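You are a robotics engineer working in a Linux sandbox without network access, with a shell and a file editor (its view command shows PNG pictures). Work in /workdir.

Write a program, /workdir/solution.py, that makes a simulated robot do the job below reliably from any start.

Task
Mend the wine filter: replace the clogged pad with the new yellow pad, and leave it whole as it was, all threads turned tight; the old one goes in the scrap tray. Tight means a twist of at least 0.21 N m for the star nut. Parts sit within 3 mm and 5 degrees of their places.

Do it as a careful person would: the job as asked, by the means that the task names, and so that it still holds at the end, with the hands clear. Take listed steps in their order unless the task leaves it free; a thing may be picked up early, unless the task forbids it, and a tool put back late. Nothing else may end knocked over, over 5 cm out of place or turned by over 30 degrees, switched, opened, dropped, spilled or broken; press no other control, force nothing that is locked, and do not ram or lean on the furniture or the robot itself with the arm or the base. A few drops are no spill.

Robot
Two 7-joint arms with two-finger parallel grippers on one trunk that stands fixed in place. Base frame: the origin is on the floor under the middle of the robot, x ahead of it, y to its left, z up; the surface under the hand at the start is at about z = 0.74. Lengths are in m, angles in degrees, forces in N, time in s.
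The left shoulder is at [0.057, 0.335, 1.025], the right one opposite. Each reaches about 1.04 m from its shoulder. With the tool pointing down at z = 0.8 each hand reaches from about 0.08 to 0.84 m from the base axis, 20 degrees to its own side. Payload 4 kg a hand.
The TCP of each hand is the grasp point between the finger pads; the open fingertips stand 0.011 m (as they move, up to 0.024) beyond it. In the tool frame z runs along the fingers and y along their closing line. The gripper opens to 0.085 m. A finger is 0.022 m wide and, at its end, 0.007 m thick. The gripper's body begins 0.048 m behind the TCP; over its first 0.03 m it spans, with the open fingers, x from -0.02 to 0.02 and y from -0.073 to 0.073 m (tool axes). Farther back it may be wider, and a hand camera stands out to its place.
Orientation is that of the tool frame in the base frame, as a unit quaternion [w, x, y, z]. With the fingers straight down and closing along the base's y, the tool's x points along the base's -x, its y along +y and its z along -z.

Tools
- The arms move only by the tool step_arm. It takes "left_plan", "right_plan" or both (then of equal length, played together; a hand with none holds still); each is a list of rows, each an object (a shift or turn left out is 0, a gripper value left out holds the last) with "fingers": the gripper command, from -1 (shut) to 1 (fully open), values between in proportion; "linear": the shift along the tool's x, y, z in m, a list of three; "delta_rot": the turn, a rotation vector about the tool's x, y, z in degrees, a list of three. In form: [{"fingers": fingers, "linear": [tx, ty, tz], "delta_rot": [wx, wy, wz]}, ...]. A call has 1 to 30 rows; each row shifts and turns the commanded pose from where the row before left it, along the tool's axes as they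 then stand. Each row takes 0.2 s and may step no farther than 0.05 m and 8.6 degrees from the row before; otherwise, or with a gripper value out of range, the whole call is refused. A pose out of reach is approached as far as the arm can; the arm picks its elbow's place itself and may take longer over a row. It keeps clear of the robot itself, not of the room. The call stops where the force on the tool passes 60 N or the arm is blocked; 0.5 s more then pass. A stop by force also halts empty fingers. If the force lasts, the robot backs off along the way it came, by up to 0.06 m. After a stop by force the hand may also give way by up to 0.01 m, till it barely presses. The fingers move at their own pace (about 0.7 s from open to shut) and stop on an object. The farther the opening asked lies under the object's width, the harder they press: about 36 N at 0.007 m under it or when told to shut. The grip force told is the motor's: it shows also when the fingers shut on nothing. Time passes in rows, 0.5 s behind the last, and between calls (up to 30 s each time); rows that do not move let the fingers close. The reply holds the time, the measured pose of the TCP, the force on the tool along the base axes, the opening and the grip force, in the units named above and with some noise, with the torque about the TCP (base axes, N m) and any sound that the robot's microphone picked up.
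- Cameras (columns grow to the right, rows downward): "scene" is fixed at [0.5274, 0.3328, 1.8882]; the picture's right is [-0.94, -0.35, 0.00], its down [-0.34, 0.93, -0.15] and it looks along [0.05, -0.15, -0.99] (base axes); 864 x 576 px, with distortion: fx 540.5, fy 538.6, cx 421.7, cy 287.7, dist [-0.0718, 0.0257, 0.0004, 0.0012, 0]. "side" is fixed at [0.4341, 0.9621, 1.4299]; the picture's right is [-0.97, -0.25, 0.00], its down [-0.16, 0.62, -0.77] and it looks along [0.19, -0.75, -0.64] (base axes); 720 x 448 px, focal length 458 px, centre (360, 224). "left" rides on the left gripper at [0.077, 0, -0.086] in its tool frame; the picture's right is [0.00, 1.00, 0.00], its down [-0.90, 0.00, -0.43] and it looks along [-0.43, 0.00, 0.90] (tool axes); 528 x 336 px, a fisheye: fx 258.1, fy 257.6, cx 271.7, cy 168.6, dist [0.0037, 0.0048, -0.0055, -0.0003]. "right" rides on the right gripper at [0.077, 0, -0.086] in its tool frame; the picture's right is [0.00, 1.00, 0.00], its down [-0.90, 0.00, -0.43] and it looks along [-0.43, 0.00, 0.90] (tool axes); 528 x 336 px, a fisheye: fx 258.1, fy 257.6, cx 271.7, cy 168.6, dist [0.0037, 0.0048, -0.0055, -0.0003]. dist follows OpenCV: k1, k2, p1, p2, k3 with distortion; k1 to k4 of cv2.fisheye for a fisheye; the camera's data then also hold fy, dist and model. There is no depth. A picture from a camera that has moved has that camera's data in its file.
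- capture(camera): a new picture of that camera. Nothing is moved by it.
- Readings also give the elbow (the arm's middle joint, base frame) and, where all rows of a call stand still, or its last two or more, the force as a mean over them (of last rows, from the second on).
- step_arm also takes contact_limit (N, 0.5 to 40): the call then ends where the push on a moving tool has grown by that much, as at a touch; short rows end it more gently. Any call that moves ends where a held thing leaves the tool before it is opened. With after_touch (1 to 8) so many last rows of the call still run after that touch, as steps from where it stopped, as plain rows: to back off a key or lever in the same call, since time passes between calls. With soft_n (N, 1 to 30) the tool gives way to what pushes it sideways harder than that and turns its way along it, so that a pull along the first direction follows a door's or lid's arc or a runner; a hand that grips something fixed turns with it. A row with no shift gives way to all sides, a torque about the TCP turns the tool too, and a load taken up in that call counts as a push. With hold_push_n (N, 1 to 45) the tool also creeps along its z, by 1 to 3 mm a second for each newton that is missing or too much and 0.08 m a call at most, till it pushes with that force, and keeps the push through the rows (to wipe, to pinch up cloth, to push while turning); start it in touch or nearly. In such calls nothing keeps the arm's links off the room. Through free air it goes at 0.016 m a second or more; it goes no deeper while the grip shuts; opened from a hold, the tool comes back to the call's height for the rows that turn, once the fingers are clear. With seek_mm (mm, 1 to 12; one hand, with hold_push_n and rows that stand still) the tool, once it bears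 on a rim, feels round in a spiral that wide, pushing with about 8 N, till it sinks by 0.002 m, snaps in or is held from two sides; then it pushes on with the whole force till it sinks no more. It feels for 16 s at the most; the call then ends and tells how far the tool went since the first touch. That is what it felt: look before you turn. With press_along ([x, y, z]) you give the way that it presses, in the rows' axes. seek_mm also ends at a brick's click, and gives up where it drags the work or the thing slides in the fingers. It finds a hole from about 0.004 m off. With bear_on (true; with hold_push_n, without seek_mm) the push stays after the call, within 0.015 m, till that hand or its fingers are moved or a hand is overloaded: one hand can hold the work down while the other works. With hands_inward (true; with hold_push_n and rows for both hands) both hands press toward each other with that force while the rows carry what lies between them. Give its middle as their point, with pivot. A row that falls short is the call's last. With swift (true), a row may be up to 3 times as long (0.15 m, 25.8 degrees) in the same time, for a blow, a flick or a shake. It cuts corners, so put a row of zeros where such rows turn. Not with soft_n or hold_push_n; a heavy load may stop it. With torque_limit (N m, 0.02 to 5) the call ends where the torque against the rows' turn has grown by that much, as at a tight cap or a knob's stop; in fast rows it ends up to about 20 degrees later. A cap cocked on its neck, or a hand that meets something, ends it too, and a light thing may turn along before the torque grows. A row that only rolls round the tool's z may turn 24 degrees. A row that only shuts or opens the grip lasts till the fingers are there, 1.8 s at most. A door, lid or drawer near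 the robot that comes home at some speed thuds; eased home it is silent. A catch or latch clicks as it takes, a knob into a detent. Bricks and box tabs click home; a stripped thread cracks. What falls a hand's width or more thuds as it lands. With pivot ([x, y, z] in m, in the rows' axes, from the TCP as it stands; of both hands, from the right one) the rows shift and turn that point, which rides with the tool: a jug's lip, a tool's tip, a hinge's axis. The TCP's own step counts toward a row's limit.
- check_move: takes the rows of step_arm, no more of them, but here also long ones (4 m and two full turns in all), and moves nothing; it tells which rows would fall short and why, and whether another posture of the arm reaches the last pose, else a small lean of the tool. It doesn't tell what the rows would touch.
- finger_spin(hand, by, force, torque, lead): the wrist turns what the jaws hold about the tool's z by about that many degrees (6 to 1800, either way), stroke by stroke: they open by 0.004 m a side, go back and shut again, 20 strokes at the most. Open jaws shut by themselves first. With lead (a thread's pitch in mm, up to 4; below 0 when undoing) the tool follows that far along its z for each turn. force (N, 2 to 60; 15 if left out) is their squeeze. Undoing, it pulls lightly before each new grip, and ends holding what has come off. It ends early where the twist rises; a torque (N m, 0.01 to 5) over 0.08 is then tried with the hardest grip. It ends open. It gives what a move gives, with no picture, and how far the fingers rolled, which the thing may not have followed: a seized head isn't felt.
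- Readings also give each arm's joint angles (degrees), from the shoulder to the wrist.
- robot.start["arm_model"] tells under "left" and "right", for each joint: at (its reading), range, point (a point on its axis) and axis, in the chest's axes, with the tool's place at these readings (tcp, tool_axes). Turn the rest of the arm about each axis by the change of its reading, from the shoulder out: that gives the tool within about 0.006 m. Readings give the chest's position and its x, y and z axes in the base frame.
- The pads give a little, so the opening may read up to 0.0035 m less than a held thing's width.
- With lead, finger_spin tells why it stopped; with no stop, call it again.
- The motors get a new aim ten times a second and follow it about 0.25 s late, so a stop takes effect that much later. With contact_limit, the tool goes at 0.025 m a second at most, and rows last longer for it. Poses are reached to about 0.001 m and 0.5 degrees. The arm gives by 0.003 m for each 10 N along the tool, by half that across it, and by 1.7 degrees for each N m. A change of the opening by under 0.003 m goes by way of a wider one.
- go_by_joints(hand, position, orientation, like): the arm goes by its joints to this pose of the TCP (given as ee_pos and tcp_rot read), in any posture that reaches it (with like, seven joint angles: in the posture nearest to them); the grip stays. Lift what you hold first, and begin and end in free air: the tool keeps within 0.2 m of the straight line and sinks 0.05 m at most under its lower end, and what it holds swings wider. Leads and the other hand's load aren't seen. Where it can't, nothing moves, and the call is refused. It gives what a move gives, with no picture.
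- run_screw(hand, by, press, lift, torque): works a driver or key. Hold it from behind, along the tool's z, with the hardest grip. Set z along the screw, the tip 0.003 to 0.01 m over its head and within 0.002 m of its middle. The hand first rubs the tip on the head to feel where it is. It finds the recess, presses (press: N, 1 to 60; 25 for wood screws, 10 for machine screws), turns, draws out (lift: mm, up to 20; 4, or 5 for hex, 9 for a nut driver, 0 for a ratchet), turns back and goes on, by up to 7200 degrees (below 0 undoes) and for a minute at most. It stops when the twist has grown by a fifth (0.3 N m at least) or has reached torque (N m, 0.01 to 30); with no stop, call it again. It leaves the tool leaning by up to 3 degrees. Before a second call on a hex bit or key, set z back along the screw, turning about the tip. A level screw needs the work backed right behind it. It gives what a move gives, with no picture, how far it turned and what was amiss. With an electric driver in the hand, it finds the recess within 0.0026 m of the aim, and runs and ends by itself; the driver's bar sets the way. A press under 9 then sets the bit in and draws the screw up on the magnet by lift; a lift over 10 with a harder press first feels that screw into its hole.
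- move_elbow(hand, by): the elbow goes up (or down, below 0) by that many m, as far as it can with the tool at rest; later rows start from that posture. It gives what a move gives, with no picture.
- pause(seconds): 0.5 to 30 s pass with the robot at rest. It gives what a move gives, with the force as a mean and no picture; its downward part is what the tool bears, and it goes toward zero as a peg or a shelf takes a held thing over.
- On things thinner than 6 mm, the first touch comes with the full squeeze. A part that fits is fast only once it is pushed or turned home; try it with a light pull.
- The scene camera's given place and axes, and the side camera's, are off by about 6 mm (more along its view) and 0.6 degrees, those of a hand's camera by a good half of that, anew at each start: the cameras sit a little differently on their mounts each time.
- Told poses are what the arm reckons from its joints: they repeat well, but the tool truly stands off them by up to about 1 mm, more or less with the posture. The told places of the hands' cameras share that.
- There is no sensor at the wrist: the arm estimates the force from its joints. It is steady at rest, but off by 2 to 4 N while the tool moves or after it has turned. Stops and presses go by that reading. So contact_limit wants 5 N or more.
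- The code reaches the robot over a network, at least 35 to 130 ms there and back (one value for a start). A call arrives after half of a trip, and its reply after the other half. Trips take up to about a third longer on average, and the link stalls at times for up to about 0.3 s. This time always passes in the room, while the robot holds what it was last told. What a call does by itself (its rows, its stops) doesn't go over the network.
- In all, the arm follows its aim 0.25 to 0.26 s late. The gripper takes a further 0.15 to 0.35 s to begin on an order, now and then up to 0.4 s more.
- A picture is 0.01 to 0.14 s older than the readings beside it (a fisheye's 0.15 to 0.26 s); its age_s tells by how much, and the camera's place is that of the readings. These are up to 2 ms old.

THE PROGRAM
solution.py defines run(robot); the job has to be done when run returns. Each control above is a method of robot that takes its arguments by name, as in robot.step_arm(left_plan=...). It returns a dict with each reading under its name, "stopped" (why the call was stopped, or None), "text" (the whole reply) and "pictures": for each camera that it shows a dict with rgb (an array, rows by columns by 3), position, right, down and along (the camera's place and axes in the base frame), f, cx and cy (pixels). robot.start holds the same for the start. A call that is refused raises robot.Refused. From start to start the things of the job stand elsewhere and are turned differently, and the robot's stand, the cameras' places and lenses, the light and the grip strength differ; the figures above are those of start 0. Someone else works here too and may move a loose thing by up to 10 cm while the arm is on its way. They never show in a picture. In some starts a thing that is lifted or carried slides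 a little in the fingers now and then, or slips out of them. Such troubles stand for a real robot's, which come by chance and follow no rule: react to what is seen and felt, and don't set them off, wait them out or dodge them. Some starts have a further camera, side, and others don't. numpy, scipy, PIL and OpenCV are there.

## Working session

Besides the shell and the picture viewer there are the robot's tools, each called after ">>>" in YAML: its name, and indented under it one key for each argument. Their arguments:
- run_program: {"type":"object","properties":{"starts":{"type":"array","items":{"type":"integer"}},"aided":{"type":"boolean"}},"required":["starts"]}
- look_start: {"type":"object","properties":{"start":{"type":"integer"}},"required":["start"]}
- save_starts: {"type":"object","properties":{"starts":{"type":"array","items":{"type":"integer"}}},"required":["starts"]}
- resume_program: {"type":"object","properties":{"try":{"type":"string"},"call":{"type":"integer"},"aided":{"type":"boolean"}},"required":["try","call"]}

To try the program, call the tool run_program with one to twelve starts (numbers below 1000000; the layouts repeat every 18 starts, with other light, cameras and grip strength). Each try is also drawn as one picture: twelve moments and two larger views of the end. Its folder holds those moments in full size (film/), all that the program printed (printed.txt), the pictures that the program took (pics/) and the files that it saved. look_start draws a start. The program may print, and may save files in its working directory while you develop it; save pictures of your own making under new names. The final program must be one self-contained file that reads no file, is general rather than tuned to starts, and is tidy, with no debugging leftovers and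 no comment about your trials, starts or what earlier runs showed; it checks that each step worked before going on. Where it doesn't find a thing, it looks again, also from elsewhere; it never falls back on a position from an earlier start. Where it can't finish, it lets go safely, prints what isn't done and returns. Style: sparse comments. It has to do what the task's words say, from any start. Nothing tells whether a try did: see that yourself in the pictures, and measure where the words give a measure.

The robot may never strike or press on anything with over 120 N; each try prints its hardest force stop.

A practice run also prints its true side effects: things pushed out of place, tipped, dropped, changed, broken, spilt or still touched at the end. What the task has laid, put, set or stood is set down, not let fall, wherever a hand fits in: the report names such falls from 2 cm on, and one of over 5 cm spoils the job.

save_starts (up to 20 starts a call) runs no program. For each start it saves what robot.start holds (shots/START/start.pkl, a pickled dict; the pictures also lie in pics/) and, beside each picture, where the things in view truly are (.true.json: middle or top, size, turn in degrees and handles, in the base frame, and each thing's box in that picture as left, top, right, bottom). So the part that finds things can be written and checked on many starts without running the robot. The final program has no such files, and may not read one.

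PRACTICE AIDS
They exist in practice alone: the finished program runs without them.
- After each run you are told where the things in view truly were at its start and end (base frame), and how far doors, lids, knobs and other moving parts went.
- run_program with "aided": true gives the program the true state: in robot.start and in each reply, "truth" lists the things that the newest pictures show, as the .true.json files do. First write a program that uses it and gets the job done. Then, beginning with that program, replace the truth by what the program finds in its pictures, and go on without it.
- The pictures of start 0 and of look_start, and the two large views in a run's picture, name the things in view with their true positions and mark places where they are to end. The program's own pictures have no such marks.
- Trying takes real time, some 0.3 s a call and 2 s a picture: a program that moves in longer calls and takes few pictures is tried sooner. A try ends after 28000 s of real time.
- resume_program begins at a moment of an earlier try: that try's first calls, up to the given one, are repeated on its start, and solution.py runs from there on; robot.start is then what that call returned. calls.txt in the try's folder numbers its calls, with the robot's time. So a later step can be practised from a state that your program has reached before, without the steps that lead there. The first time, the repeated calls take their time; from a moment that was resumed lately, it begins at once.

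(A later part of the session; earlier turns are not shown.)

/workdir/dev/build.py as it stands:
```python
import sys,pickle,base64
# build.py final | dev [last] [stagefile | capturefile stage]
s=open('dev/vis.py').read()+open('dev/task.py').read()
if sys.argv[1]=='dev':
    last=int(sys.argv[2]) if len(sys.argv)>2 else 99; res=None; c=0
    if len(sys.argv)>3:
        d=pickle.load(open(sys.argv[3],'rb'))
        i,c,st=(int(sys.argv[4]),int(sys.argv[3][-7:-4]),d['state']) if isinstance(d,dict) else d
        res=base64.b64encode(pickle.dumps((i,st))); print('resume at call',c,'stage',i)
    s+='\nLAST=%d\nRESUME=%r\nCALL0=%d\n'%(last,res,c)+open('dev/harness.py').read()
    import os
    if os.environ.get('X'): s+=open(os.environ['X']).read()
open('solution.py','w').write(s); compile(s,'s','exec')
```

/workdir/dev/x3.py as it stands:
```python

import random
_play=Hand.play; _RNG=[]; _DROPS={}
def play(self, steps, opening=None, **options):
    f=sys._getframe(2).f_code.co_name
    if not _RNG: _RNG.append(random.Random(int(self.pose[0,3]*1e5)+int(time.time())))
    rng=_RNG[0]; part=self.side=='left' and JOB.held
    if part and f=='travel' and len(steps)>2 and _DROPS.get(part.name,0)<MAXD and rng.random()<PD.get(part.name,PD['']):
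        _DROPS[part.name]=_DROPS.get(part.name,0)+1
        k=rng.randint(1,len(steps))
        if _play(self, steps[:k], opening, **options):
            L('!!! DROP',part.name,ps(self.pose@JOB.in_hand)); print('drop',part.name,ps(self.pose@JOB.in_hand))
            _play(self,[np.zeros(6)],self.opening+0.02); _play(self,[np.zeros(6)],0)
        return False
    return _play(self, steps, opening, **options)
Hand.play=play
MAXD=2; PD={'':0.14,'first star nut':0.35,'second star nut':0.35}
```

```bash
cd /workdir && X=dev/x3.py python3 dev/build.py dev 14 && python3 -m py_compile solution.py && tail -5 solution.py
```

```text
            _play(self,[np.zeros(6)],self.opening+0.02); _play(self,[np.zeros(6)],0)
        return False
    return _play(self, steps, opening, **options)
Hand.play=play
MAXD=2; PD={'':0.14,'first star nut':0.35,'second star nut':0.35}
```

>>> run_program:
  starts: [305,57,69,64,203,70,71,72,73,74,75,76]
  aided: true

```text
start 305: the program ran to its end; ended at 1347 s after 734 calls; force stops 0; side effects: none; picture: runs/036_start305/film.png
truly, at the start (base frame, m): filter base middle [0.514, 0.14, 0.78], turned -103.0 degrees; yellow pad middle [0.536, 0.455, 0.764], turned -97.0 degrees; red filter plate middle [0.527, 0.137, 0.786], turned -103.0 degrees; white pad middle [0.527, 0.137, 0.794], turned -103.0 degrees; filter head middle [0.527, 0.137, 0.832], turned -103.0 degrees; star nut middle [0.543, 0.205, 0.821], turned -103.0 degrees; star nut middle [0.511, 0.069, 0.821], turned -103.0 degrees; clogged pad middle [0.527, 0.137, 0.778], turned -103.0 degrees; scrap top [0.556, -0.183, 0.744], turned -86.0 degrees; pad board middle [0.61, 0.446, 0.751], turned -97.0 degrees
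truly, at the end (base frame, m): filter base middle [0.496, 0.121, 0.78], turned -112.0 degrees; yellow pad middle [0.508, 0.115, 0.778], turned -112.0 degrees; red filter plate middle [0.509, 0.115, 0.786], turned -112.0 degrees; white pad middle [0.509, 0.115, 0.794], turned -112.0 degrees; filter head middle [0.509, 0.116, 0.832], turned -112.0 degrees; star nut middle [0.534, 0.181, 0.821], turned 108.0 degrees; star nut middle [0.482, 0.051, 0.821], turned -104.0 degrees; clogged pad middle [0.557, -0.182, 0.746], turned -85.0 degrees; scrap top [0.557, -0.183, 0.744], turned -85.0 degrees; muslin middle [0.35, -0.583, 0.759], its own corners [[0.255, -0.623, 0.741], [0.298, -0.55, 0.741], [0.403, -0.558, 0.741], [0.344, -0.654, 0.742]], 23% lying open; blue glass cloth middle [0.526, -0.607, 0.76], its own corners [[0.523, -0.61, 0.741], [0.57, -0.49, 0.758], [0.578, -0.535, 0.771], [0.427, -0.663, 0.741]], 22% lying open; pad board middle [0.61, 0.446, 0.751], turned -97.0 degrees
drop second star nut (511.1 69.1 842.4|-43.31 t0.3)
Starting the step again: the second star nut has slipped.
drop clogged pad (569.5 88.4 910.0|115.83 t0.2)
Starting the step again: the clogged pad has slipped.
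drop clogged pad (607.2 104.3 950.7|172.09 t0.5)
Starting the step again: the clogged pad has slipped.
drop first star nut (510.6 120.9 913.9|83.14 t0.7)
Starting the step again: the first star nut has slipped.
drop first star nut (495.0 158.0 864.0|-134.71 t179.7)
Starting the step again: the first star nut has slipped.
END 2521.9928958415985

start 57: the program ran to its end; ended at 1511 s after 798 calls; force stops 0; side effects: none; picture: runs/036_start57/film.png
truly, at the start (base frame, m): filter base middle [0.68, 0.15, 0.78], turned -97.0 degrees; yellow pad middle [0.593, 0.457, 0.764], turned -99.0 degrees; red filter plate middle [0.693, 0.148, 0.786], turned -97.0 degrees; white pad middle [0.693, 0.148, 0.794], turned -97.0 degrees; filter head middle [0.693, 0.148, 0.832], turned -97.0 degrees; star nut middle [0.701, 0.218, 0.821], turned -97.0 degrees; star nut middle [0.685, 0.079, 0.821], turned -97.0 degrees; clogged pad middle [0.693, 0.148, 0.778], turned -97.0 degrees; scrap top [0.628, -0.15, 0.744], turned -95.0 degrees; scrap tray middle [0.628, -0.15, 0.751], turned -95.0 degrees
truly, at the end (base frame, m): filter base middle [0.679, 0.15, 0.78], turned -97.0 degrees; yellow pad middle [0.693, 0.149, 0.778], turned -97.0 degrees; red filter plate middle [0.693, 0.149, 0.786], turned -97.0 degrees; white pad middle [0.693, 0.149, 0.794], turned -97.0 degrees; filter head middle [0.692, 0.149, 0.832], turned -97.0 degrees; star nut middle [0.701, 0.218, 0.821], turned 48.0 degrees; star nut middle [0.684, 0.079, 0.821], turned 91.0 degrees; clogged pad middle [0.63, -0.149, 0.746], turned -95.0 degrees; scrap top [0.629, -0.152, 0.744], turned -95.0 degrees; muslin middle [0.4, -0.533, 0.759], its own corners [[0.305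, -0.573, 0.741], [0.348, -0.5, 0.741], [0.453, -0.508, 0.741], [0.394, -0.604, 0.742]], 23% lying open; blue glass cloth middle [0.576, -0.557, 0.76], its own corners [[0.573, -0.56, 0.741], [0.62, -0.44, 0.758], [0.628, -0.485, 0.771], [0.477, -0.613, 0.741]], 22% lying open; pad board middle [0.668, 0.446, 0.751], turned -99.0 degrees
drop second star nut (670.0 82.7 841.2|-61.26 t0.5)
Starting the step again: the second star nut has slipped.
drop second star nut (566.8 88.9 840.8|107.64 t1.4)
Starting the step again: the second star nut has slipped.
Starting the step again: the second star nut has slipped.
drop yellow pad (593.1 458.0 872.4|81.09 t0.1)
Starting the step again: the yellow pad has slipped.
Starting the step again: the white pad has slipped.
drop white pad (682.6 339.2 874.9|-98.01 t0.4)
Starting the step again: the white pad has slipped.
drop first star nut (603.6 191.3 871.8|83.72 t0.5)
Starting the step again: the first star nut has slipped.
drop first star nut (643.3 172.2 874.7|-123.00 t0.2)
Starting the step again: the first star nut has slipped.
END 2571.7473459243774

start 69: the program ran to its end; ended at 3212 s after 1114 calls; force stops 0; side effects: fi nut0 on the floor; picture: runs/036_start69/film.png
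truly, at the start (base frame, m): filter base middle [0.614, 0.218, 0.78], turned -101.0 degrees; yellow pad middle [0.598, 0.515, 0.764], turned -85.0 degrees; red filter plate middle [0.627, 0.215, 0.786], turned -101.0 degrees; white pad middle [0.627, 0.215, 0.794], turned -101.0 degrees; filter head middle [0.627, 0.215, 0.832], turned -101.0 degrees; star nut middle [0.641, 0.284, 0.821], turned -101.0 degrees; star nut middle [0.614, 0.147, 0.821], turned -101.0 degrees; clogged pad middle [0.627, 0.215, 0.778], turned -101.0 degrees; scrap top [0.625, -0.074, 0.744], turned -99.0 degrees; scrap tray middle [0.625, -0.074, 0.751], turned -99.0 degrees
truly, at the end (base frame, m): filter base middle [0.614, 0.218, 0.78], turned -101.0 degrees; yellow pad middle [0.598, 0.515, 0.764], turned -85.0 degrees; red filter plate middle [0.627, 0.215, 0.786], turned -101.0 degrees; white pad middle [0.627, 0.215, 0.794], turned -101.0 degrees; filter head middle [0.627, 0.215, 0.832], turned -101.0 degrees; star nut middle [0.308, -0.093, 0.014], turned 126.0 degrees; star nut middle [0.614, 0.147, 0.821], turned -101.0 degrees; clogged pad middle [0.627, 0.215, 0.778], turned -101.0 degrees; scrap top [0.625, -0.074, 0.744], turned -99.0 degrees; muslin middle [0.4, -0.483, 0.759], its own corners [[0.305, -0.523, 0.741], [0.348, -0.45, 0.741], [0.453, -0.458, 0.741], [0.394, -0.554, 0.742]], 23% lying open; blue glass cloth middle [0.576, -0.507, 0.76], its own corners [[0.573, -0.51, 0.741], [0.62, -0.39, 0.758], [0.628, -0.435, 0.771], [0.477, -0.563, 0.741]], 22% lying open
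drop first star nut (556.2 287.3 841.8|-138.41 t0.2)
Starting the step again: the first star nut has slipped.
FAILED 1 take off the first nut Trouble('the first star nut cannot be made out')

start 64: the program ran to its end; ended at 1519 s after 800 calls; force stops 0; side effects: none; picture: runs/036_start64/film.png
truly, at the start (base frame, m): filter base middle [0.693, 0.165, 0.78], turned -93.0 degrees; yellow pad middle [0.578, 0.477, 0.764], turned -102.0 degrees; red filter plate middle [0.706, 0.165, 0.786], turned -93.0 degrees; white pad middle [0.706, 0.165, 0.794], turned -93.0 degrees; filter head middle [0.706, 0.165, 0.832], turned -93.0 degrees; star nut middle [0.71, 0.234, 0.821], turned -93.0 degrees; star nut middle [0.703, 0.095, 0.821], turned -93.0 degrees; clogged pad middle [0.706, 0.165, 0.778], turned -93.0 degrees; scrap top [0.581, -0.154, 0.744], turned -69.0 degrees
truly, at the end (base frame, m): filter base middle [0.693, 0.165, 0.78], turned -93.0 degrees; yellow pad middle [0.707, 0.164, 0.778], turned -93.0 degrees; red filter plate middle [0.707, 0.165, 0.786], turned -93.0 degrees; white pad middle [0.706, 0.165, 0.794], turned -93.0 degrees; filter head middle [0.706, 0.163, 0.832], turned -93.0 degrees; star nut middle [0.703, 0.095, 0.821], turned 31.0 degrees; star nut middle [0.709, 0.234, 0.821], turned 116.0 degrees; clogged pad middle [0.581, -0.154, 0.746], turned -69.0 degrees; scrap top [0.582, -0.155, 0.744], turned -69.0 degrees; muslin middle [0.4, -0.533, 0.759], its own corners [[0.305, -0.573, 0.741], [0.348, -0.5, 0.741], [0.453, -0.509, 0.741], [0.394, -0.604, 0.742]], 23% lying open; blue glass cloth middle [0.575, -0.557, 0.76], its own corners [[0.573, -0.56, 0.741], [0.619, -0.44, 0.758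], [0.627, -0.485, 0.771], [0.477, -0.613, 0.741]], 22% lying open; pad board middle [0.651, 0.461, 0.751], turned -102.0 degrees
drop first star nut (555.8 231.2 772.4|87.34 t0.4)
Starting the step again: the first star nut has slipped.
drop first star nut (555.4 231.8 765.1|84.02 t0.3)
Starting the step again: the first star nut has slipped.
drop second star nut (589.6 90.9 841.1|153.56 t0.3)
Starting the step again: the second star nut has slipped.
drop white pad (709.7 447.3 876.4|-102.54 t0.1)
Starting the step again: the white pad has slipped.
drop red plate (707.1 163.5 834.1|87.30 t0.2)
Starting the step again: the red plate has slipped.
drop white pad (658.6 178.6 874.8|-92.73 t0.0)
Starting the step again: the white pad has slipped.
drop second star nut (706.5 165.8 920.2|87.25 t0.7)
Starting the step again: the second star nut has slipped.
END 2713.6303515434265

start 203: the program ran to its end; ended at 1173 s after 629 calls; force stops 0; side effects: none; picture: runs/036_start203/film.png
truly, at the start (base frame, m): filter base middle [0.644, 0.177, 0.78], turned -112.0 degrees; yellow pad middle [0.609, 0.46, 0.764], turned -87.0 degrees; red filter plate middle [0.656, 0.172, 0.786], turned -112.0 degrees; white pad middle [0.656, 0.172, 0.794], turned -112.0 degrees; filter head middle [0.656, 0.172, 0.832], turned -112.0 degrees; star nut middle [0.682, 0.237, 0.821], turned -112.0 degrees; star nut middle [0.631, 0.107, 0.821], turned -112.0 degrees; clogged pad middle [0.656, 0.172, 0.778], turned -112.0 degrees; scrap top [0.625, -0.166, 0.744], turned -108.0 degrees; pad board middle [0.684, 0.464, 0.751], turned -87.0 degrees
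truly, at the end (base frame, m): filter base middle [0.644, 0.177, 0.78], turned -112.0 degrees; yellow pad middle [0.657, 0.171, 0.778], turned -112.0 degrees; red filter plate middle [0.657, 0.171, 0.786], turned -112.0 degrees; white pad middle [0.657, 0.171, 0.794], turned -112.0 degrees; filter head middle [0.656, 0.171, 0.832], turned -112.0 degrees; star nut middle [0.682, 0.237, 0.821], turned -126.0 degrees; star nut middle [0.631, 0.107, 0.821], turned 114.0 degrees; clogged pad middle [0.617, -0.156, 0.746], turned -108.0 degrees; scrap top [0.626, -0.167, 0.744], turned -108.0 degrees; muslin middle [0.4, -0.533, 0.759], its own corners [[0.305, -0.573, 0.741], [0.348, -0.5, 0.741], [0.453, -0.509, 0.741], [0.394, -0.604, 0.742]], 23% lying open; blue glass cloth middle [0.575, -0.557, 0.76], its own corners [[0.573, -0.56, 0.741], [0.619, -0.44, 0.758], [0.627, -0.485, 0.771], [0.477, -0.613, 0.741]], 22% lying open; pad board middle [0.684, 0.464, 0.751], turned -87.0 degrees
drop white pad (677.4 247.1 874.5|-104.94 t0.7)
Starting the step again: the white pad has slipped.
Starting the step again: the red plate has slipped.
drop red plate (569.6 183.8 862.8|68.11 t0.1)
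Starting the step again: the red plate has slipped.
drop first star nut (513.9 267.3 803.3|119.77 t0.9)
Starting the step again: the first star nut has slipped.
drop first star nut (672.2 212.9 874.8|-175.04 t0.9)
Starting the step again: the first star nut has slipped.
END 1962.2999260425568

start 70: the program ran to its end; ended at 1222 s after 665 calls; force stops 0; side effects: none; picture: runs/036_start70/film.png
truly, at the start (base frame, m): filter base middle [0.597, 0.187, 0.78], turned -96.0 degrees; yellow pad middle [0.569, 0.474, 0.764], turned -87.0 degrees; red filter plate middle [0.61, 0.186, 0.786], turned -96.0 degrees; white pad middle [0.61, 0.186, 0.794], turned -96.0 degrees; filter head middle [0.61, 0.186, 0.832], turned -96.0 degrees; star nut middle [0.618, 0.255, 0.821], turned -96.0 degrees; star nut middle [0.602, 0.116, 0.821], turned -96.0 degrees; clogged pad middle [0.61, 0.186, 0.778], turned -96.0 degrees; scrap top [0.625, -0.152, 0.744], turned -68.0 degrees; scrap tray middle [0.625, -0.152, 0.751], turned -68.0 degrees; pad board middle [0.644, 0.478, 0.751], turned -87.0 degrees
truly, at the end (base frame, m): filter base middle [0.597, 0.187, 0.78], turned -96.0 degrees; yellow pad middle [0.61, 0.186, 0.778], turned -97.0 degrees; red filter plate middle [0.609, 0.185, 0.786], turned -96.0 degrees; white pad middle [0.611, 0.186, 0.794], turned -96.0 degrees; filter head middle [0.61, 0.184, 0.832], turned -96.0 degrees; star nut middle [0.618, 0.255, 0.821], turned -164.0 degrees; star nut middle [0.602, 0.116, 0.821], turned 27.0 degrees; clogged pad middle [0.627, -0.151, 0.746], turned -68.0 degrees; scrap top [0.626, -0.153, 0.744], turned -68.0 degrees; muslin middle [0.4, -0.533, 0.759], its own corners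 [[0.305, -0.573, 0.741], [0.348, -0.5, 0.741], [0.453, -0.509, 0.741], [0.394, -0.604, 0.742]], 23% lying open; blue glass cloth middle [0.575, -0.557, 0.76], its own corners [[0.573, -0.56, 0.741], [0.619, -0.44, 0.758], [0.627, -0.485, 0.771], [0.477, -0.613, 0.741]], 22% lying open; pad board middle [0.644, 0.478, 0.751], turned -87.0 degrees
drop second star nut (521.5 17.7 841.2|100.00 t0.1)
Starting the step again: the second star nut has slipped.
drop second star nut (465.0 33.6 855.0|-29.25 t64.8)
Starting the step again: the second star nut has slipped.
Starting the step again: the white pad has slipped.
drop red plate (431.5 294.3 863.1|87.97 t0.2)
Starting the step again: the red plate has slipped.
drop first star nut (470.3 222.8 784.0|177.45 t90.0)
Starting the step again: the first star nut has slipped.
drop first star nut (471.0 226.4 844.1|120.26 t31.1)
Starting the step again: the first star nut has slipped.
END 2036.2759008407593

start 71: the program ran to its end; ended at 1293 s after 676 calls; force stops 0; side effects: none; picture: runs/036_start71/film.png
truly, at the start (base frame, m): filter base middle [0.514, 0.14, 0.78], turned -103.0 degrees; yellow pad middle [0.536, 0.455, 0.764], turned -97.0 degrees; red filter plate middle [0.527, 0.137, 0.786], turned -103.0 degrees; white pad middle [0.527, 0.137, 0.794], turned -103.0 degrees; filter head middle [0.527, 0.137, 0.832], turned -103.0 degrees; star nut middle [0.543, 0.205, 0.821], turned -103.0 degrees; star nut middle [0.511, 0.069, 0.821], turned -103.0 degrees; clogged pad middle [0.527, 0.137, 0.778], turned -103.0 degrees; scrap top [0.556, -0.183, 0.744], turned -86.0 degrees; scrap tray middle [0.556, -0.183, 0.751], turned -86.0 degrees
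truly, at the end (base frame, m): filter base middle [0.514, 0.14, 0.78], turned -103.0 degrees; yellow pad middle [0.527, 0.136, 0.778], turned -103.0 degrees; red filter plate middle [0.528, 0.137, 0.786], turned -103.0 degrees; white pad middle [0.528, 0.136, 0.794], turned -103.0 degrees; filter head middle [0.528, 0.136, 0.832], turned -103.0 degrees; star nut middle [0.543, 0.205, 0.821], turned 97.0 degrees; star nut middle [0.499, 0.028, 0.753], turned -12.0 degrees; clogged pad middle [0.558, -0.184, 0.746], turned -86.0 degrees; scrap top [0.557, -0.185, 0.744], turned -86.0 degrees; muslin middle [0.35, -0.583, 0.759], its own corners [[0.255, -0.623, 0.741], [0.298, -0.55, 0.741], [0.403, -0.558, 0.741], [0.344, -0.654, 0.742]], 23% lying open; blue glass cloth middle [0.526, -0.607, 0.76], its own corners [[0.523, -0.61, 0.741], [0.57, -0.49, 0.758], [0.578, -0.535, 0.771], [0.427, -0.663, 0.741]], 22% lying open; pad board middle [0.61, 0.446, 0.751], turned -97.0 degrees
drop white pad (441.2 135.0 856.0|76.47 t0.2)
Starting the step again: the white pad has slipped.
drop first star nut (445.6 194.0 870.8|113.64 t0.4)
Starting the step again: the first star nut has slipped.
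drop second star nut (471.0 32.5 870.0|113.89 t0.5)
Starting the step again: the second star nut has slipped.
FAILED 12 screw on the second nut Trouble('the second star nut cannot be picked up')

start 72: the program ran to its end; ended at 1126 s after 609 calls; force stops 0; side effects: none; picture: runs/036_start72/film.png
truly, at the start (base frame, m): filter base middle [0.699, 0.195, 0.78], turned -96.0 degrees; yellow pad middle [0.582, 0.49, 0.764], turned -87.0 degrees; red filter plate middle [0.713, 0.193, 0.786], turned -96.0 degrees; white pad middle [0.713, 0.193, 0.794], turned -96.0 degrees; filter head middle [0.713, 0.193, 0.832], turned -96.0 degrees; star nut middle [0.719, 0.263, 0.821], turned -96.0 degrees; star nut middle [0.706, 0.124, 0.821], turned -96.0 degrees; clogged pad middle [0.713, 0.193, 0.778], turned -96.0 degrees; scrap top [0.624, -0.158, 0.744], turned -98.0 degrees; scrap tray middle [0.624, -0.158, 0.751], turned -98.0 degrees; pad board middle [0.656, 0.494, 0.751], turned -87.0 degrees
truly, at the end (base frame, m): filter base middle [0.699, 0.195, 0.78], turned -96.0 degrees; yellow pad middle [0.712, 0.192, 0.778], turned -96.0 degrees; red filter plate middle [0.712, 0.192, 0.786], turned -95.0 degrees; white pad middle [0.713, 0.192, 0.794], turned -96.0 degrees; filter head middle [0.713, 0.192, 0.832], turned -96.0 degrees; star nut middle [0.72, 0.263, 0.821], turned 131.0 degrees; star nut middle [0.706, 0.124, 0.821], turned 164.0 degrees; clogged pad middle [0.613, -0.157, 0.746], turned -99.0 degrees; scrap top [0.625, -0.158, 0.744], turned -98.0 degrees; muslin middle [0.4, -0.533, 0.759], its own corners [[0.305, -0.573, 0.741], [0.348, -0.5, 0.741], [0.453, -0.509, 0.741], [0.394, -0.604, 0.742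]], 23% lying open; blue glass cloth middle [0.575, -0.557, 0.76], its own corners [[0.573, -0.56, 0.741], [0.619, -0.44, 0.758], [0.627, -0.485, 0.771], [0.477, -0.613, 0.741]], 22% lying open; pad board middle [0.656, 0.494, 0.751], turned -87.0 degrees
drop first star nut (582.6 259.9 843.4|108.72 t0.5)
Starting the step again: the first star nut has slipped.
drop first star nut (508.1 256.7 766.0|108.86 t0.1)
Starting the step again: the first star nut has slipped.
drop second star nut (614.8 60.4 842.0|141.04 t0.3)
Starting the step again: the second star nut has slipped.
drop red plate (626.4 266.4 864.3|85.89 t0.3)
Starting the step again: the red plate has slipped.
drop red plate (620.6 309.3 862.7|-162.57 t0.6)
Starting the step again: the red plate has slipped.
END 1861.9561975002289

start 73: the program ran to its end; ended at 1242 s after 649 calls; force stops 0; side effects: none; picture: runs/036_start73/film.png
truly, at the start (base frame, m): filter base middle [0.642, 0.094, 0.78], turned -99.0 degrees; yellow pad middle [0.513, 0.386, 0.764], turned -99.0 degrees; red filter plate middle [0.655, 0.092, 0.786], turned -99.0 degrees; white pad middle [0.655, 0.092, 0.794], turned -99.0 degrees; filter head middle [0.655, 0.092, 0.832], turned -99.0 degrees; star nut middle [0.666, 0.161, 0.821], turned -99.0 degrees; star nut middle [0.645, 0.022, 0.821], turned -99.0 degrees; clogged pad middle [0.655, 0.092, 0.778], turned -99.0 degrees; scrap top [0.571, -0.205, 0.744], turned -92.0 degrees; scrap tray middle [0.571, -0.205, 0.751], turned -92.0 degrees; pad board middle [0.587, 0.374, 0.751], turned -99.0 degrees
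truly, at the end (base frame, m): filter base middle [0.642, 0.094, 0.78], turned -99.0 degrees; yellow pad middle [0.656, 0.091, 0.778], turned -99.0 degrees; red filter plate middle [0.655, 0.092, 0.786], turned -99.0 degrees; white pad middle [0.656, 0.091, 0.794], turned -99.0 degrees; filter head middle [0.656, 0.091, 0.832], turned -99.0 degrees; star nut middle [0.666, 0.161, 0.821], turned 6.0 degrees; star nut middle [0.645, 0.023, 0.821], turned 35.0 degrees; clogged pad middle [0.573, -0.203, 0.746], turned -92.0 degrees; scrap top [0.572, -0.205, 0.744], turned -92.0 degrees; muslin middle [0.35, -0.633, 0.759], its own corners [[0.255, -0.673, 0.741], [0.298, -0.6, 0.741], [0.403, -0.608, 0.741], [0.344, -0.704, 0.742]], 23% lying open; pad board middle [0.587, 0.374, 0.751], turned -99.0 degrees; blue glass cloth middle [0.526, -0.657, 0.76], its own corners [[0.523, -0.66, 0.741], [0.57, -0.54, 0.758], [0.578, -0.585, 0.771], [0.427, -0.713, 0.741]], 22% lying open
Starting the step again: the red plate has slipped.
drop first star nut (653.4 92.0 920.2|81.13 t0.6)
Starting the step again: the first star nut has slipped.
drop first star nut (662.5 147.9 864.2|-155.10 t1.4)
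Starting the step again: the first star nut has slipped.
drop second star nut (527.9 66.3 856.1|81.87 t0.6)
Starting the step again: the second star nut has slipped.
END 2346.991974592209

start 74: the program ran to its end; ended at 633 s after 301 calls; force stops 0; side effects: none; picture: runs/036_start74/film.png
truly, at the start (base frame, m): filter base middle [0.526, 0.166, 0.78], turned -55.0 degrees; yellow pad middle [0.558, 0.487, 0.764], turned -89.0 degrees; red filter plate middle [0.537, 0.174, 0.786], turned -55.0 degrees; white pad middle [0.537, 0.174, 0.794], turned -55.0 degrees; filter head middle [0.537, 0.174, 0.832], turned -55.0 degrees; star nut middle [0.497, 0.231, 0.821], turned -55.0 degrees; star nut middle [0.578, 0.117, 0.821], turned -55.0 degrees; clogged pad middle [0.537, 0.174, 0.778], turned -55.0 degrees; scrap top [0.572, -0.155, 0.744], turned -69.0 degrees; scrap tray middle [0.572, -0.155, 0.751], turned -69.0 degrees
truly, at the end (base frame, m): filter base middle [0.526, 0.166, 0.78], turned -54.0 degrees; yellow pad middle [0.558, 0.487, 0.764], turned -89.0 degrees; red filter plate middle [0.537, 0.174, 0.786], turned -54.0 degrees; white pad middle [0.692, 0.49, 0.764], turned -89.0 degrees; filter head middle [0.401, 0.48, 0.776], turned 90.0 degrees; star nut middle [0.433, 0.3, 0.753], turned 6.0 degrees; star nut middle [0.306, -0.04, 0.753], turned 147.0 degrees; clogged pad middle [0.537, 0.174, 0.778], turned -54.0 degrees; scrap top [0.572, -0.155, 0.744], turned -69.0 degrees; muslin middle [0.35, -0.533, 0.759], its own corners [[0.255, -0.573, 0.741], [0.298, -0.5, 0.741], [0.403, -0.508, 0.741], [0.344, -0.604, 0.742]], 23% lying open; blue glass cloth middle [0.526, -0.557, 0.76], its own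 corners [[0.523, -0.56, 0.741], [0.57, -0.44, 0.758], [0.578, -0.485, 0.771], [0.427, -0.613, 0.741]], 22% lying open; pad board middle [0.633, 0.488, 0.751], turned -89.0 degrees
drop second star nut (545.7 97.6 840.1|-51.63 t0.3)
Starting the step again: the second star nut has slipped.
drop second star nut (438.4 8.1 841.0|63.45 t6.5)
Starting the step again: the second star nut has slipped.
FAILED 5 take off the red plate Trouble('there is no room for the red plate')

start 75: the program ran to its end; ended at 1354 s after 756 calls; force stops 0; side effects: none; picture: runs/036_start75/film.png
truly, at the start (base frame, m): filter base middle [0.68, 0.15, 0.78], turned -97.0 degrees; yellow pad middle [0.594, 0.457, 0.764], turned -99.0 degrees; red filter plate middle [0.693, 0.148, 0.786], turned -97.0 degrees; white pad middle [0.693, 0.148, 0.794], turned -97.0 degrees; filter head middle [0.693, 0.148, 0.832], turned -97.0 degrees; star nut middle [0.701, 0.218, 0.821], turned -97.0 degrees; star nut middle [0.685, 0.078, 0.821], turned -97.0 degrees; clogged pad middle [0.693, 0.148, 0.778], turned -97.0 degrees; scrap top [0.628, -0.151, 0.744], turned -95.0 degrees; scrap tray middle [0.628, -0.151, 0.751], turned -95.0 degrees
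truly, at the end (base frame, m): filter base middle [0.679, 0.15, 0.78], turned -97.0 degrees; yellow pad middle [0.692, 0.148, 0.778], turned -97.0 degrees; red filter plate middle [0.694, 0.148, 0.786], turned -97.0 degrees; white pad middle [0.692, 0.148, 0.794], turned -97.0 degrees; filter head middle [0.693, 0.147, 0.832], turned -97.0 degrees; star nut middle [0.701, 0.218, 0.821], turned 10.0 degrees; star nut middle [0.684, 0.079, 0.821], turned 87.0 degrees; clogged pad middle [0.627, -0.15, 0.746], turned -96.0 degrees; scrap top [0.629, -0.151, 0.744], turned -95.0 degrees; muslin middle [0.4, -0.533, 0.759], its own corners [[0.305, -0.573, 0.741], [0.348, -0.5, 0.741], [0.453, -0.509, 0.741], [0.394, -0.604, 0.742]], 23% lying open; blue glass cloth middle [0.575, -0.557, 0.76], its own corners [[0.573, -0.56, 0.741], [0.619, -0.44, 0.758], [0.627, -0.485, 0.771], [0.477, -0.613, 0.741]], 22% lying open; pad board middle [0.668, 0.446, 0.751], turned -99.0 degrees
drop second star nut (669.1 81.7 842.9|-61.90 t0.3)
Starting the step again: the second star nut has slipped.
drop filter head (481.3 216.7 840.5|88.36 t0.5)
Starting the step again: the filter head has slipped.
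drop red plate (391.5 19.9 833.1|89.83 t0.2)
Starting the step again: the red plate has slipped.
drop red plate (362.1 20.6 770.3|90.22 t0.3)
Starting the step again: the red plate has slipped.
Starting the step again: the clogged pad has slipped.
drop white pad (640.3 244.2 876.2|-97.80 t0.1)
Starting the step again: the white pad has slipped.
drop second star nut (537.2 101.2 839.2|114.11 t0.1)
Starting the step again: the second star nut has slipped.
END 2384.5909168720245

start 76: the program ran to its end; ended at 1223 s after 660 calls; force stops 0; side effects: none; picture: runs/036_start76/film.png
truly, at the start (base frame, m): filter base middle [0.645, 0.165, 0.78], turned -121.0 degrees; yellow pad middle [0.575, 0.457, 0.764], turned -80.0 degrees; red filter plate middle [0.657, 0.158, 0.786], turned -121.0 degrees; white pad middle [0.657, 0.158, 0.794], turned -121.0 degrees; filter head middle [0.657, 0.158, 0.832], turned -121.0 degrees; star nut middle [0.693, 0.218, 0.821], turned -121.0 degrees; star nut middle [0.62, 0.098, 0.821], turned -121.0 degrees; clogged pad middle [0.657, 0.158, 0.778], turned -121.0 degrees; scrap top [0.584, -0.141, 0.744], turned -97.0 degrees; scrap tray middle [0.584, -0.141, 0.751], turned -97.0 degrees; pad board middle [0.649, 0.469, 0.751], turned -80.0 degrees
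truly, at the end (base frame, m): filter base middle [0.645, 0.165, 0.78], turned -121.0 degrees; yellow pad middle [0.656, 0.157, 0.778], turned -122.0 degrees; red filter plate middle [0.656, 0.157, 0.786], turned -121.0 degrees; white pad middle [0.657, 0.157, 0.794], turned -121.0 degrees; filter head middle [0.657, 0.156, 0.832], turned -121.0 degrees; star nut middle [0.693, 0.217, 0.821], turned -110.0 degrees; star nut middle [0.62, 0.098, 0.821], turned 159.0 degrees; clogged pad middle [0.582, -0.14, 0.746], turned -97.0 degrees; scrap top [0.584, -0.142, 0.744], turned -97.0 degrees; muslin middle [0.4, -0.533, 0.759], its own corners [[0.305, -0.573, 0.741], [0.348, -0.5, 0.741], [0.453, -0.508, 0.741], [0.394, -0.604, 0.742]], 23% lying open; blue glass cloth middle [0.576, -0.557, 0.76], its own corners [[0.573, -0.56, 0.741], [0.62, -0.44, 0.758], [0.628, -0.485, 0.771], [0.477, -0.613, 0.741]], 22% lying open; pad board middle [0.649, 0.469, 0.751], turned -80.0 degrees
drop red plate (655.9 156.1 864.1|58.83 t0.3)
Starting the step again: the red plate has slipped.
drop red plate (656.0 156.2 835.0|58.40 t0.1)
Starting the step again: the red plate has slipped.
Starting the step again: the white pad has slipped.
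drop first star nut (683.7 202.4 870.4|-157.39 t0.9)
Starting the step again: the first star nut has slipped.
drop second star nut (514.7 54.5 849.7|113.22 t0.3)
Starting the step again: the second star nut has slipped.
drop second star nut (498.4 50.2 839.8|-122.09 t0.3)
Starting the step again: the second star nut has slipped.
END 2052.4406793117523
```

```bash
cd /workdir; n=$(grep -n "DROP second" runs/036_start71/log.txt | cut -d: -f1); tail -n +$n runs/036_start71/log.txt | grep -v "capture$\|rest<look" | cut -c1-190 | head -70
```

```text
!!! DROP second star nut (471.0 32.5 870.0|113.89 t0.5)
  #443 move<travel t809/1378 (471.3 32.3 898.1|113.92 t0.3) j1 9 j7 3 F[ 0.7  1.  -1.1] T-0.10 w48.4/0  ['heard: thud']
  #444 move<travel t810/1379 (471.3 32.3 898.1|113.99 t0.3) j1 9 j7 3 F[ 0.8  0.8 -1.2] T-0.11 w0.0/30  
  #445 grip<check_grip t811/1380 (471.3 32.3 898.1|113.99 t0.3) j1 9 j7 3 F[ 0.7  0.8 -1.1] T-0.09 w0.0/31  
  #446 move<travel t813/1381 (472.3 32.5 989.3|113.92 t0.3) j1 8 j7 7 F[ 0.6  0.7 -0.3] T-0.12 w0.0/30  
  #449 move<travel t818/1391 (451.0 50.4 988.6|90.00 t0.3) j1 2 j7 27 F[ 0.9  0.5 -1.2] T0.01 w0.0/30  
  #452 move<travel t824/1400 (429.8 -99.8 989.1|169.79 t0.2) j1 33 j7 -54 F[ 0.   0.8 -0.2] T0.02 w0.0/30  
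  #455 move<travel t837/1423 (581.0 150.0 988.5|179.77 t0.3) j1 3 j7 -32 F[ 0.4 -0.1  0.3] T-0.10 w0.0/31  
  #458 move<travel t847/1442 (430.9 200.4 988.0|179.66 t0.3) j1 -10 j7 -32 F[0.2 0.9 0.1] T0.09 w0.0/31  
  #461 move<travel t861/1471 (535.6 -116.1 988.6|170.02 t0.2) j1 36 j7 -42 F[ 0.1  0.2 -0.5] T-0.03 w0.0/30  
  #464 move<travel t871/1489 (501.2 350.2 987.7|-110.11 t0.2) j1 -16 j7 -74 F[0.  0.3 0.6] T-0.02 w0.0/30  
  #467 move<travel t878/1503 (681.8 299.1 987.4|179.66 t0.1) j1 -8 j7 -13 F[0.6 0.2 0. ] T-0.10 w0.0/30  
  #470 move<travel t888/1526 (601.5 470.6 987.9|179.77 t0.3) j1 -31 j7 1 F[ 1.4  1.5 -0.5] T-0.10 w0.0/31  
  #473 move<travel t897/1544 (431.7 499.6 987.3|179.77 t0.2) j1 -52 j7 11 F[0.4 0.3 1. ] T0.03 w0.0/31  
    survey second star nut (498.2 14.0 748.0|145.67 t65.0) [([0.543, 0.205, 0.821], 97.0, 0), ([0.496, 0.028, 0.754], -6.0, 90)]
  #476 move<travel t907/1561 (497.7 28.2 826.0|76.93 t0.4) j1 8 j7 36 F[ 0.5  1.6 -1.8] T0.02 w0.0/31  
    spot second star nut (496.1 13.9 754.5|174.83 t90.0) n44 sh0.96 exp (498.2 14.0 748.0|145.67 t65.0) [([0.543, 0.205, 0.821], 97.0, 0), ([0.496, 0.028, 0.754], -6.0, 90)]
  #479 move<travel t916/1582 (495.1 15.5 842.3|164.71 t0.4) j1 18 j7 -40 F[-0.8  0.8  0.7] T0.06 w0.0/31  
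  #480 move<settle t917/1584 (495.1 15.7 842.7|164.71 t0.4) j1 18 j7 -40 F[-0.7  0.8  0.6] T0.00 w0.0/30  
  #481 move<settle t918/1585 (494.6 15.3 843.4|164.94 t0.1) j1 19 j7 -41 F[-1.1  0.4  1.2] T-0.02 w0.0/30  
  #482 move<settle t918/1586 (494.8 15.4 843.2|164.94 t0.1) j1 19 j7 -41 F[-1.1  0.1  0.9] T-0.04 w0.0/31  
  #483 move<lower t923/1596 (493.9 14.6 786.6|164.94 t0.2) j1 20 j7 -42 F[ 1.3 -2.3  1.8] T0.09 w0.0/30  
  #484 slide<drag_clear t924/1598 (494.0 13.8 785.1|164.94 t0.3) j1 20 j7 -42 F[ 0.1 -1.8  3.7] T0.08 w0.0/31  
  #485 move<drag_clear t926/1602 (489.2 -3.9 783.3|165.07 t0.1) j1 22 j7 -44 F[0.8 0.1 0.4] T-0.17 w0.0/31  
  #486 move<drag_clear t927/1603 (488.8 -3.2 844.7|165.07 t0.3) j1 21 j7 -42 F[-0.5 -0.7  0.8] T-0.14 w0.0/31  
  #487 move<travel t930/1607 (492.2 6.8 826.5|84.57 t0.0) j1 12 j7 28 F[-0.7 -0.2 -0.3] T-0.11 w0.0/30  
    spot second star nut (514.0 33.2 748.0|-109.71 t65.0) n19 sh0.73 exp (490.9 -5.5 754.5|174.83 t90.0) [([0.543, 0.205, 0.821], 97.0, 0), ([0.496, 0.027, 0.753], -6.0, 66)]
  #490 move<travel t934/1617 (501.2 27.2 826.9|76.67 t0.1) j1 8 j7 36 F[-0.9  0.5 -0.1] T-0.02 w0.0/31  
    spot second star nut (495.7 14.2 748.0|136.97 t65.0) n51 sh0.93 exp (514.0 33.2 748.0|-109.71 t65.0) [([0.543, 0.205, 0.821], 97.0, 0), ([0.496, 0.027, 0.753], -6.0, 66)]
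  #493 move<travel t942/1637 (497.6 26.3 827.0|83.03 t0.0) j1 9 j7 30 F[-0.2  1.  -0.5] T-0.01 w0.0/30  
    spot second star nut (495.7 14.6 748.0|137.20 t65.0) n51 sh0.94 exp (495.7 14.2 748.0|136.97 t65.0) [([0.543, 0.205, 0.821], 97.0, 0), ([0.496, 0.027, 0.753], -6.0, 66)]
  #496 move<travel t946/1644 (494.1 15.0 844.4|165.07 t0.2) j1 19 j7 -40 F[ 0.3 -0.7  0.2] T-0.08 w0.0/30  
  #497 move<settle t947/1645 (494.1 15.2 844.6|164.94 t0.2) j1 19 j7 -40 F[ 0.6 -0.8  0.2] T-0.08 w0.0/31  
  #498 move<lower t952/1653 (494.5 14.8 790.5|164.94 t0.2) j1 20 j7 -42 F[-0.7 -0.2  1.8] T0.04 w0.0/30 stopped in row 19 (left hand): the force on the tool changed by as much as was asked; 
  #499 slide<drag_clear t952/1655 (494.2 14.6 790.3|164.94 t0.2) j1 20 j7 -42 F[-1.7  0.6  4.3] T0.07 w0.0/30  
  #500 move<drag_clear t954/1658 (488.9 -4.3 788.1|164.94 t0.2) j1 22 j7 -43 F[ 0.   0.5 -1.2] T-0.01 w0.0/31  
  #501 move<drag_clear t955/1659 (489.4 -3.8 844.2|164.94 t0.1) j1 22 j7 -41 F[ 0.8 -0.7 -0.9] T-0.13 w0.0/31  
  #502 move<travel t958/1662 (491.6 7.2 827.0|83.35 t0.3) j1 12 j7 28 F[ 0.6  1.2 -1.2] T-0.03 w0.0/30  
    spot second star nut (519.7 27.0 754.5|-96.72 t90.0) n19 sh0.66 exp (490.5 -4.7 748.0|137.20 t65.0) [([0.543, 0.205, 0.821], 97.0, 0), ([0.497, 0.027, 0.753], -6.0, 66)]
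  #505 move<travel t962/1670 (507.2 28.1 826.8|83.35 t0.1) j1 9 j7 31 F[ 0.3  1.1 -2. ] T0.00 w0.0/31  
    spot second star nut (496.5 14.5 748.0|139.04 t65.0) n52 sh0.91 exp (519.7 27.0 754.5|-96.72 t90.0) [([0.543, 0.205, 0.821], 97.0, 0), ([0.497, 0.027, 0.753], -6.0, 66)]
  #508 move<travel t968/1683 (497.8 26.5 827.0|85.22 t0.3) j1 9 j7 28 F[-0.5  1.4 -1.5] T-0.13 w0.0/30  
    spot second star nut (496.0 14.8 748.0|137.43 t65.0) n50 sh0.94 exp (496.5 14.5 748.0|139.04 t65.0) [([0.543, 0.205, 0.821], 97.0, 0), ([0.497, 0.027, 0.753], -6.0, 66)]
  #511 move<travel t972/1690 (494.6 14.5 844.1|165.07 t0.0) j1 20 j7 -40 F[-0.2 -0.5  0. ] T0.00 w0.0/30  
  #512 move<settle t973/1691 (494.5 14.6 844.3|164.94 t0.0) j1 20 j7 -40 F[-0.4 -0.2 -0.2] T-0.04 w0.0/30  
  #513 move<settle t973/1691 (494.5 14.6 844.3|164.94 t0.0) j1 20 j7 -40 F[-0.4 -0.1 -0.3] T-0.02 w0.0/30  
  #514 move<settle t974/1692 (494.8 16.0 844.0|164.94 t0.0) j1 19 j7 -39 F[-0.4 -0.1  0. ] T-0.03 w0.0/31  
  #515 move<lower t979/1703 (493.7 15.1 790.2|164.94 t0.0) j1 20 j7 -42 F[-0.6 -1.5  0. ] T0.01 w0.0/31 stopped in row 19 (left hand): the force on the tool changed by as much as was asked; 
  #516 slide<drag_clear t980/1707 (494.0 15.1 790.2|164.94 t0.0) j1 20 j7 -42 F[-1.9 -0.9  3.5] T0.02 w0.0/31  
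  #517 move<drag_clear t982/1710 (489.6 -3.9 787.8|164.94 t0.0) j1 23 j7 -43 F[ 0.3 -0.3  0.7] T-0.10 w0.0/30  
  #518 move<drag_clear t982/1712 (488.9 -3.5 844.0|164.94 t0.1) j1 22 j7 -41 F[ 0.6  0.  -1.2] T-0.08 w0.0/30  
  #519 move<travel t986/1714 (492.4 7.7 827.0|83.51 t0.3) j1 12 j7 28 F[-0.1  0.  -0.8] T0.04 w0.0/30  
    spot second star nut (497.3 11.5 754.5|177.48 t90.0) n20 sh0.77 exp (490.8 -4.5 748.0|137.43 t65.0) [([0.543, 0.205, 0.821], 97.0, 0), ([0.498, 0.027, 0.753], -7.0, 66)]
  #522 move<travel t990/1722 (498.2 24.6 826.3|87.57 t0.2) j1 10 j7 26 F[ 0.4  0.6 -1.3] T0.06 w0.0/30  
    spot second star nut (497.7 14.6 748.0|137.07 t65.0) n48 sh0.94 exp (497.3 11.5 754.5|177.48 t90.0) [([0.543, 0.205, 0.821], 97.0, 0), ([0.498, 0.027, 0.753], -7.0, 66)]
  #525 move<travel t997/1735 (495.8 15.2 844.2|164.94 t0.2) j1 20 j7 -39 F[-0.4  0.  -0.1] T-0.03 w0.0/31  
  #526 move<settle t998/1737 (495.7 15.3 844.4|164.94 t0.2) j1 20 j7 -39 F[-0.7 -0.1  0.1] T-0.03 w0.0/31  
  #527 move<lower t1003/1747 (496.2 14.6 790.4|164.94 t0.1) j1 21 j7 -41 F[ 0.3 -1.1  1.7] T0.23 w0.0/31 stopped in row 19 (left hand): the force on the tool changed by as much as was asked;
  #528 slide<drag_clear t1003/1750 (495.9 14.6 790.4|164.94 t0.3) j1 21 j7 -41 F[-0.7 -2.2  4.3] T0.23 w0.0/30  
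  #529 move<drag_clear t1005/1753 (490.7 -4.4 788.5|164.94 t0.0) j1 23 j7 -42 F[ 0.1 -0.5 -0.4] T-0.28 w0.0/31  
  #530 move<drag_clear t1006/1754 (490.9 -3.9 844.1|164.94 t0.0) j1 22 j7 -40 F[ 0.7 -0.2 -1.1] T-0.12 w0.0/30  
  #531 move<travel t1009/1758 (493.5 7.4 826.6|83.35 t0.0) j1 12 j7 30 F[ 0.7  0.  -2.3] T-0.08 w0.0/31  
    spot second star nut (521.5 26.0 754.5|-99.67 t90.0) n21 sh0.70 exp (492.5 -4.7 748.0|137.07 t65.0) [([0.543, 0.205, 0.821], 97.0, 0), ([0.498, 0.027, 0.753], -7.0, 66)]
  #534 move<travel t1014/1765 (508.9 28.2 826.1|80.76 t0.1) j1 9 j7 35 F[-0.2  1.  -2.6] T-0.16 w0.0/31  
    spot second star nut (497.5 14.3 748.0|136.74 t65.0) n46 sh0.78 exp (521.5 26.0 754.5|-99.67 t90.0) [([0.543, 0.205, 0.821], 97.0, 0), ([0.498, 0.027, 0.753], -7.0, 66)]
  #537 move<travel t1020/1777 (498.7 27.0 826.8|83.11 t0.2) j1 10 j7 31 F[ 0.2  0.8 -2.5] T-0.23 w0.0/30  
    spot second star nut (497.6 14.6 748.0|136.60 t65.0) n51 sh0.96 exp (497.5 14.3 748.0|136.74 t65.0) [([0.543, 0.205, 0.821], 97.0, 0), ([0.498, 0.027, 0.753], -7.0, 66)]
  #540 move<travel t1024/1783 (496.2 15.0 844.3|165.07 t0.2) j1 21 j7 -38 F[ 0.2 -0.4 -0.5] T-0.14 w0.0/30  
  #541 move<settle t1025/1784 (496.2 15.2 844.0|164.94 t0.1) j1 21 j7 -38 F[ 0.3 -0.4 -0.4] T-0.16 w0.0/30  
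  #542 move<lower t1029/1793 (495.7 14.6 790.1|164.94 t0.2) j1 21 j7 -40 F[ 0.4 -0.3  0.7] T-0.01 w0.0/30 stopped in row 19 (left hand): the force on the tool changed by as much as was asked
```

```bash
cd /workdir && grep -n "spot filter base\|DROP\|STAGE" runs/036_start305/log.txt | cut -c1-130 | tail -42
```

```text
4:    spot filter base (528.2 129.2 738.0|76.24 t0.4) n67 sh0.91 exp False [([0.514, 0.14, 0.78], -103.0, 0)]
8:    spot filter base (528.8 134.6 744.5|76.41 t0.2) n79 sh1.00 exp (528.2 129.2 738.0|76.24 t0.4) [([0.514, 0.14, 0.78], -103.0,
34:STAGE 1 take off the first nut at call 23
38:    spot filter base (526.9 137.0 740.0|76.56 t0.0) n86 sh1.00 exp (526.9 137.0 740.0|76.50 t0.0) [([0.514, 0.14, 0.78], -103.0
87:STAGE 2 take off the second nut at call 72
91:    spot filter base (526.9 136.9 740.0|76.52 t0.0) n71 sh1.00 exp (526.9 137.0 740.0|76.56 t0.0) [([0.514, 0.14, 0.78], -103.0
133:!!! DROP second star nut (511.1 69.1 842.4|-43.31 t0.3)
189:STAGE 3 take off the head at call 166
197:    spot filter base (507.3 113.3 740.0|67.88 t0.0) n59 sh0.86 exp (526.9 136.9 740.0|76.52 t0.0) [([0.496, 0.121, 0.78], -112
201:    spot filter base (507.5 113.9 740.0|68.09 t0.0) n66 sh0.88 exp (507.3 113.3 740.0|67.88 t0.0) [([0.496, 0.121, 0.78], -112
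222:STAGE 4 take off the white pad at call 191
247:STAGE 5 take off the red plate at call 210
269:STAGE 6 put the clogged pad in the scrap tray at call 228
284:!!! DROP clogged pad (569.5 88.4 910.0|115.83 t0.2)
310:!!! DROP clogged pad (607.2 104.3 950.7|172.09 t0.5)
352:STAGE 7 fit the yellow pad at call 293
356:    spot filter base (507.7 113.7 740.0|67.91 t0.0) n120 sh0.85 exp (507.5 113.9 740.0|68.09 t0.0) [([0.496, 0.121, 0.78], -11
374:    spot filter base (508.8 115.6 740.0|67.86 t0.0) n61 sh0.94 exp (507.7 113.7 740.0|67.91 t0.0) [([0.496, 0.121, 0.78], -112
388:    spot filter base (508.9 115.5 740.0|67.84 t0.0) n62 sh0.94 exp (507.7 113.7 740.0|67.91 t0.0) [([0.496, 0.121, 0.78], -112
401:    spot filter base (508.6 115.7 740.0|67.82 t0.0) n120 sh1.00 exp (507.7 113.7 740.0|67.91 t0.0) [([0.496, 0.121, 0.78], -11
403:STAGE 8 fit the red plate at call 332
420:    spot filter base (508.7 116.0 740.0|67.66 t0.0) n20 sh1.00 exp (508.6 115.7 740.0|67.82 t0.0) [([0.496, 0.121, 0.78], -112
433:    spot filter base (508.2 115.8 740.0|67.91 t0.0) n123 sh1.00 exp (508.6 115.7 740.0|67.82 t0.0) [([0.496, 0.121, 0.78], -11
435:STAGE 9 fit the white pad at call 356
452:    spot filter base (508.6 115.2 740.0|67.89 t0.0) n20 sh1.00 exp (508.2 115.8 740.0|67.91 t0.0) [([0.496, 0.121, 0.78], -112
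465:    spot filter base (508.1 115.8 740.0|67.93 t0.0) n113 sh1.00 exp (508.2 115.8 740.0|67.91 t0.0) [([0.496, 0.121, 0.78], -11
467:STAGE 10 fit the head at call 380
484:    spot filter base (508.2 115.5 740.0|68.08 t0.0) n67 sh1.00 exp (508.1 115.8 740.0|67.93 t0.0) [([0.496, 0.121, 0.78], -112
497:    spot filter base (508.3 115.9 740.0|67.95 t0.0) n79 sh1.00 exp (508.1 115.8 740.0|67.93 t0.0) [([0.496, 0.121, 0.78], -112
499:STAGE 11 screw on the first nut at call 404
516:    spot filter base (508.2 115.8 740.0|67.91 t0.0) n70 sh1.00 exp (508.3 115.9 740.0|67.95 t0.0) [([0.496, 0.121, 0.78], -112
518:!!! DROP first star nut (510.6 120.9 913.9|83.14 t0.7)
568:!!! DROP first star nut (495.0 158.0 864.0|-134.71 t179.7)
684:    spot filter base (508.2 115.7 740.0|67.87 t0.0) n69 sh1.00 exp (508.2 115.8 740.0|67.91 t0.0) [([0.496, 0.121, 0.78], -112
734:STAGE 12 screw on the second nut at call 613
753:    spot filter base (508.3 115.6 740.0|67.95 t0.0) n66 sh1.00 exp (508.2 115.7 740.0|67.87 t0.0) [([0.496, 0.121, 0.78], -112
803:STAGE 13 tighten the nuts at call 675
807:    spot filter base (508.2 115.7 740.0|67.91 t0.0) n73 sh1.00 exp (508.3 115.6 740.0|67.95 t0.0) [([0.496, 0.121, 0.78], -112
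829:    spot filter base (508.2 115.7 740.0|67.94 t0.0) n74 sh1.00 exp (508.2 115.7 740.0|67.91 t0.0) [([0.496, 0.121, 0.78], -112
850:    spot filter base (508.4 115.8 740.0|68.02 t0.0) n76 sh1.00 exp (508.2 115.7 740.0|67.94 t0.0) [([0.496, 0.121, 0.78], -112
861:STAGE 14 check the filter at call 726
865:    spot filter base (508.6 115.6 740.0|68.05 t0.0) n72 sh1.00 exp (508.4 115.8 740.0|68.02 t0.0) [([0.496, 0.121, 0.78], -112
```

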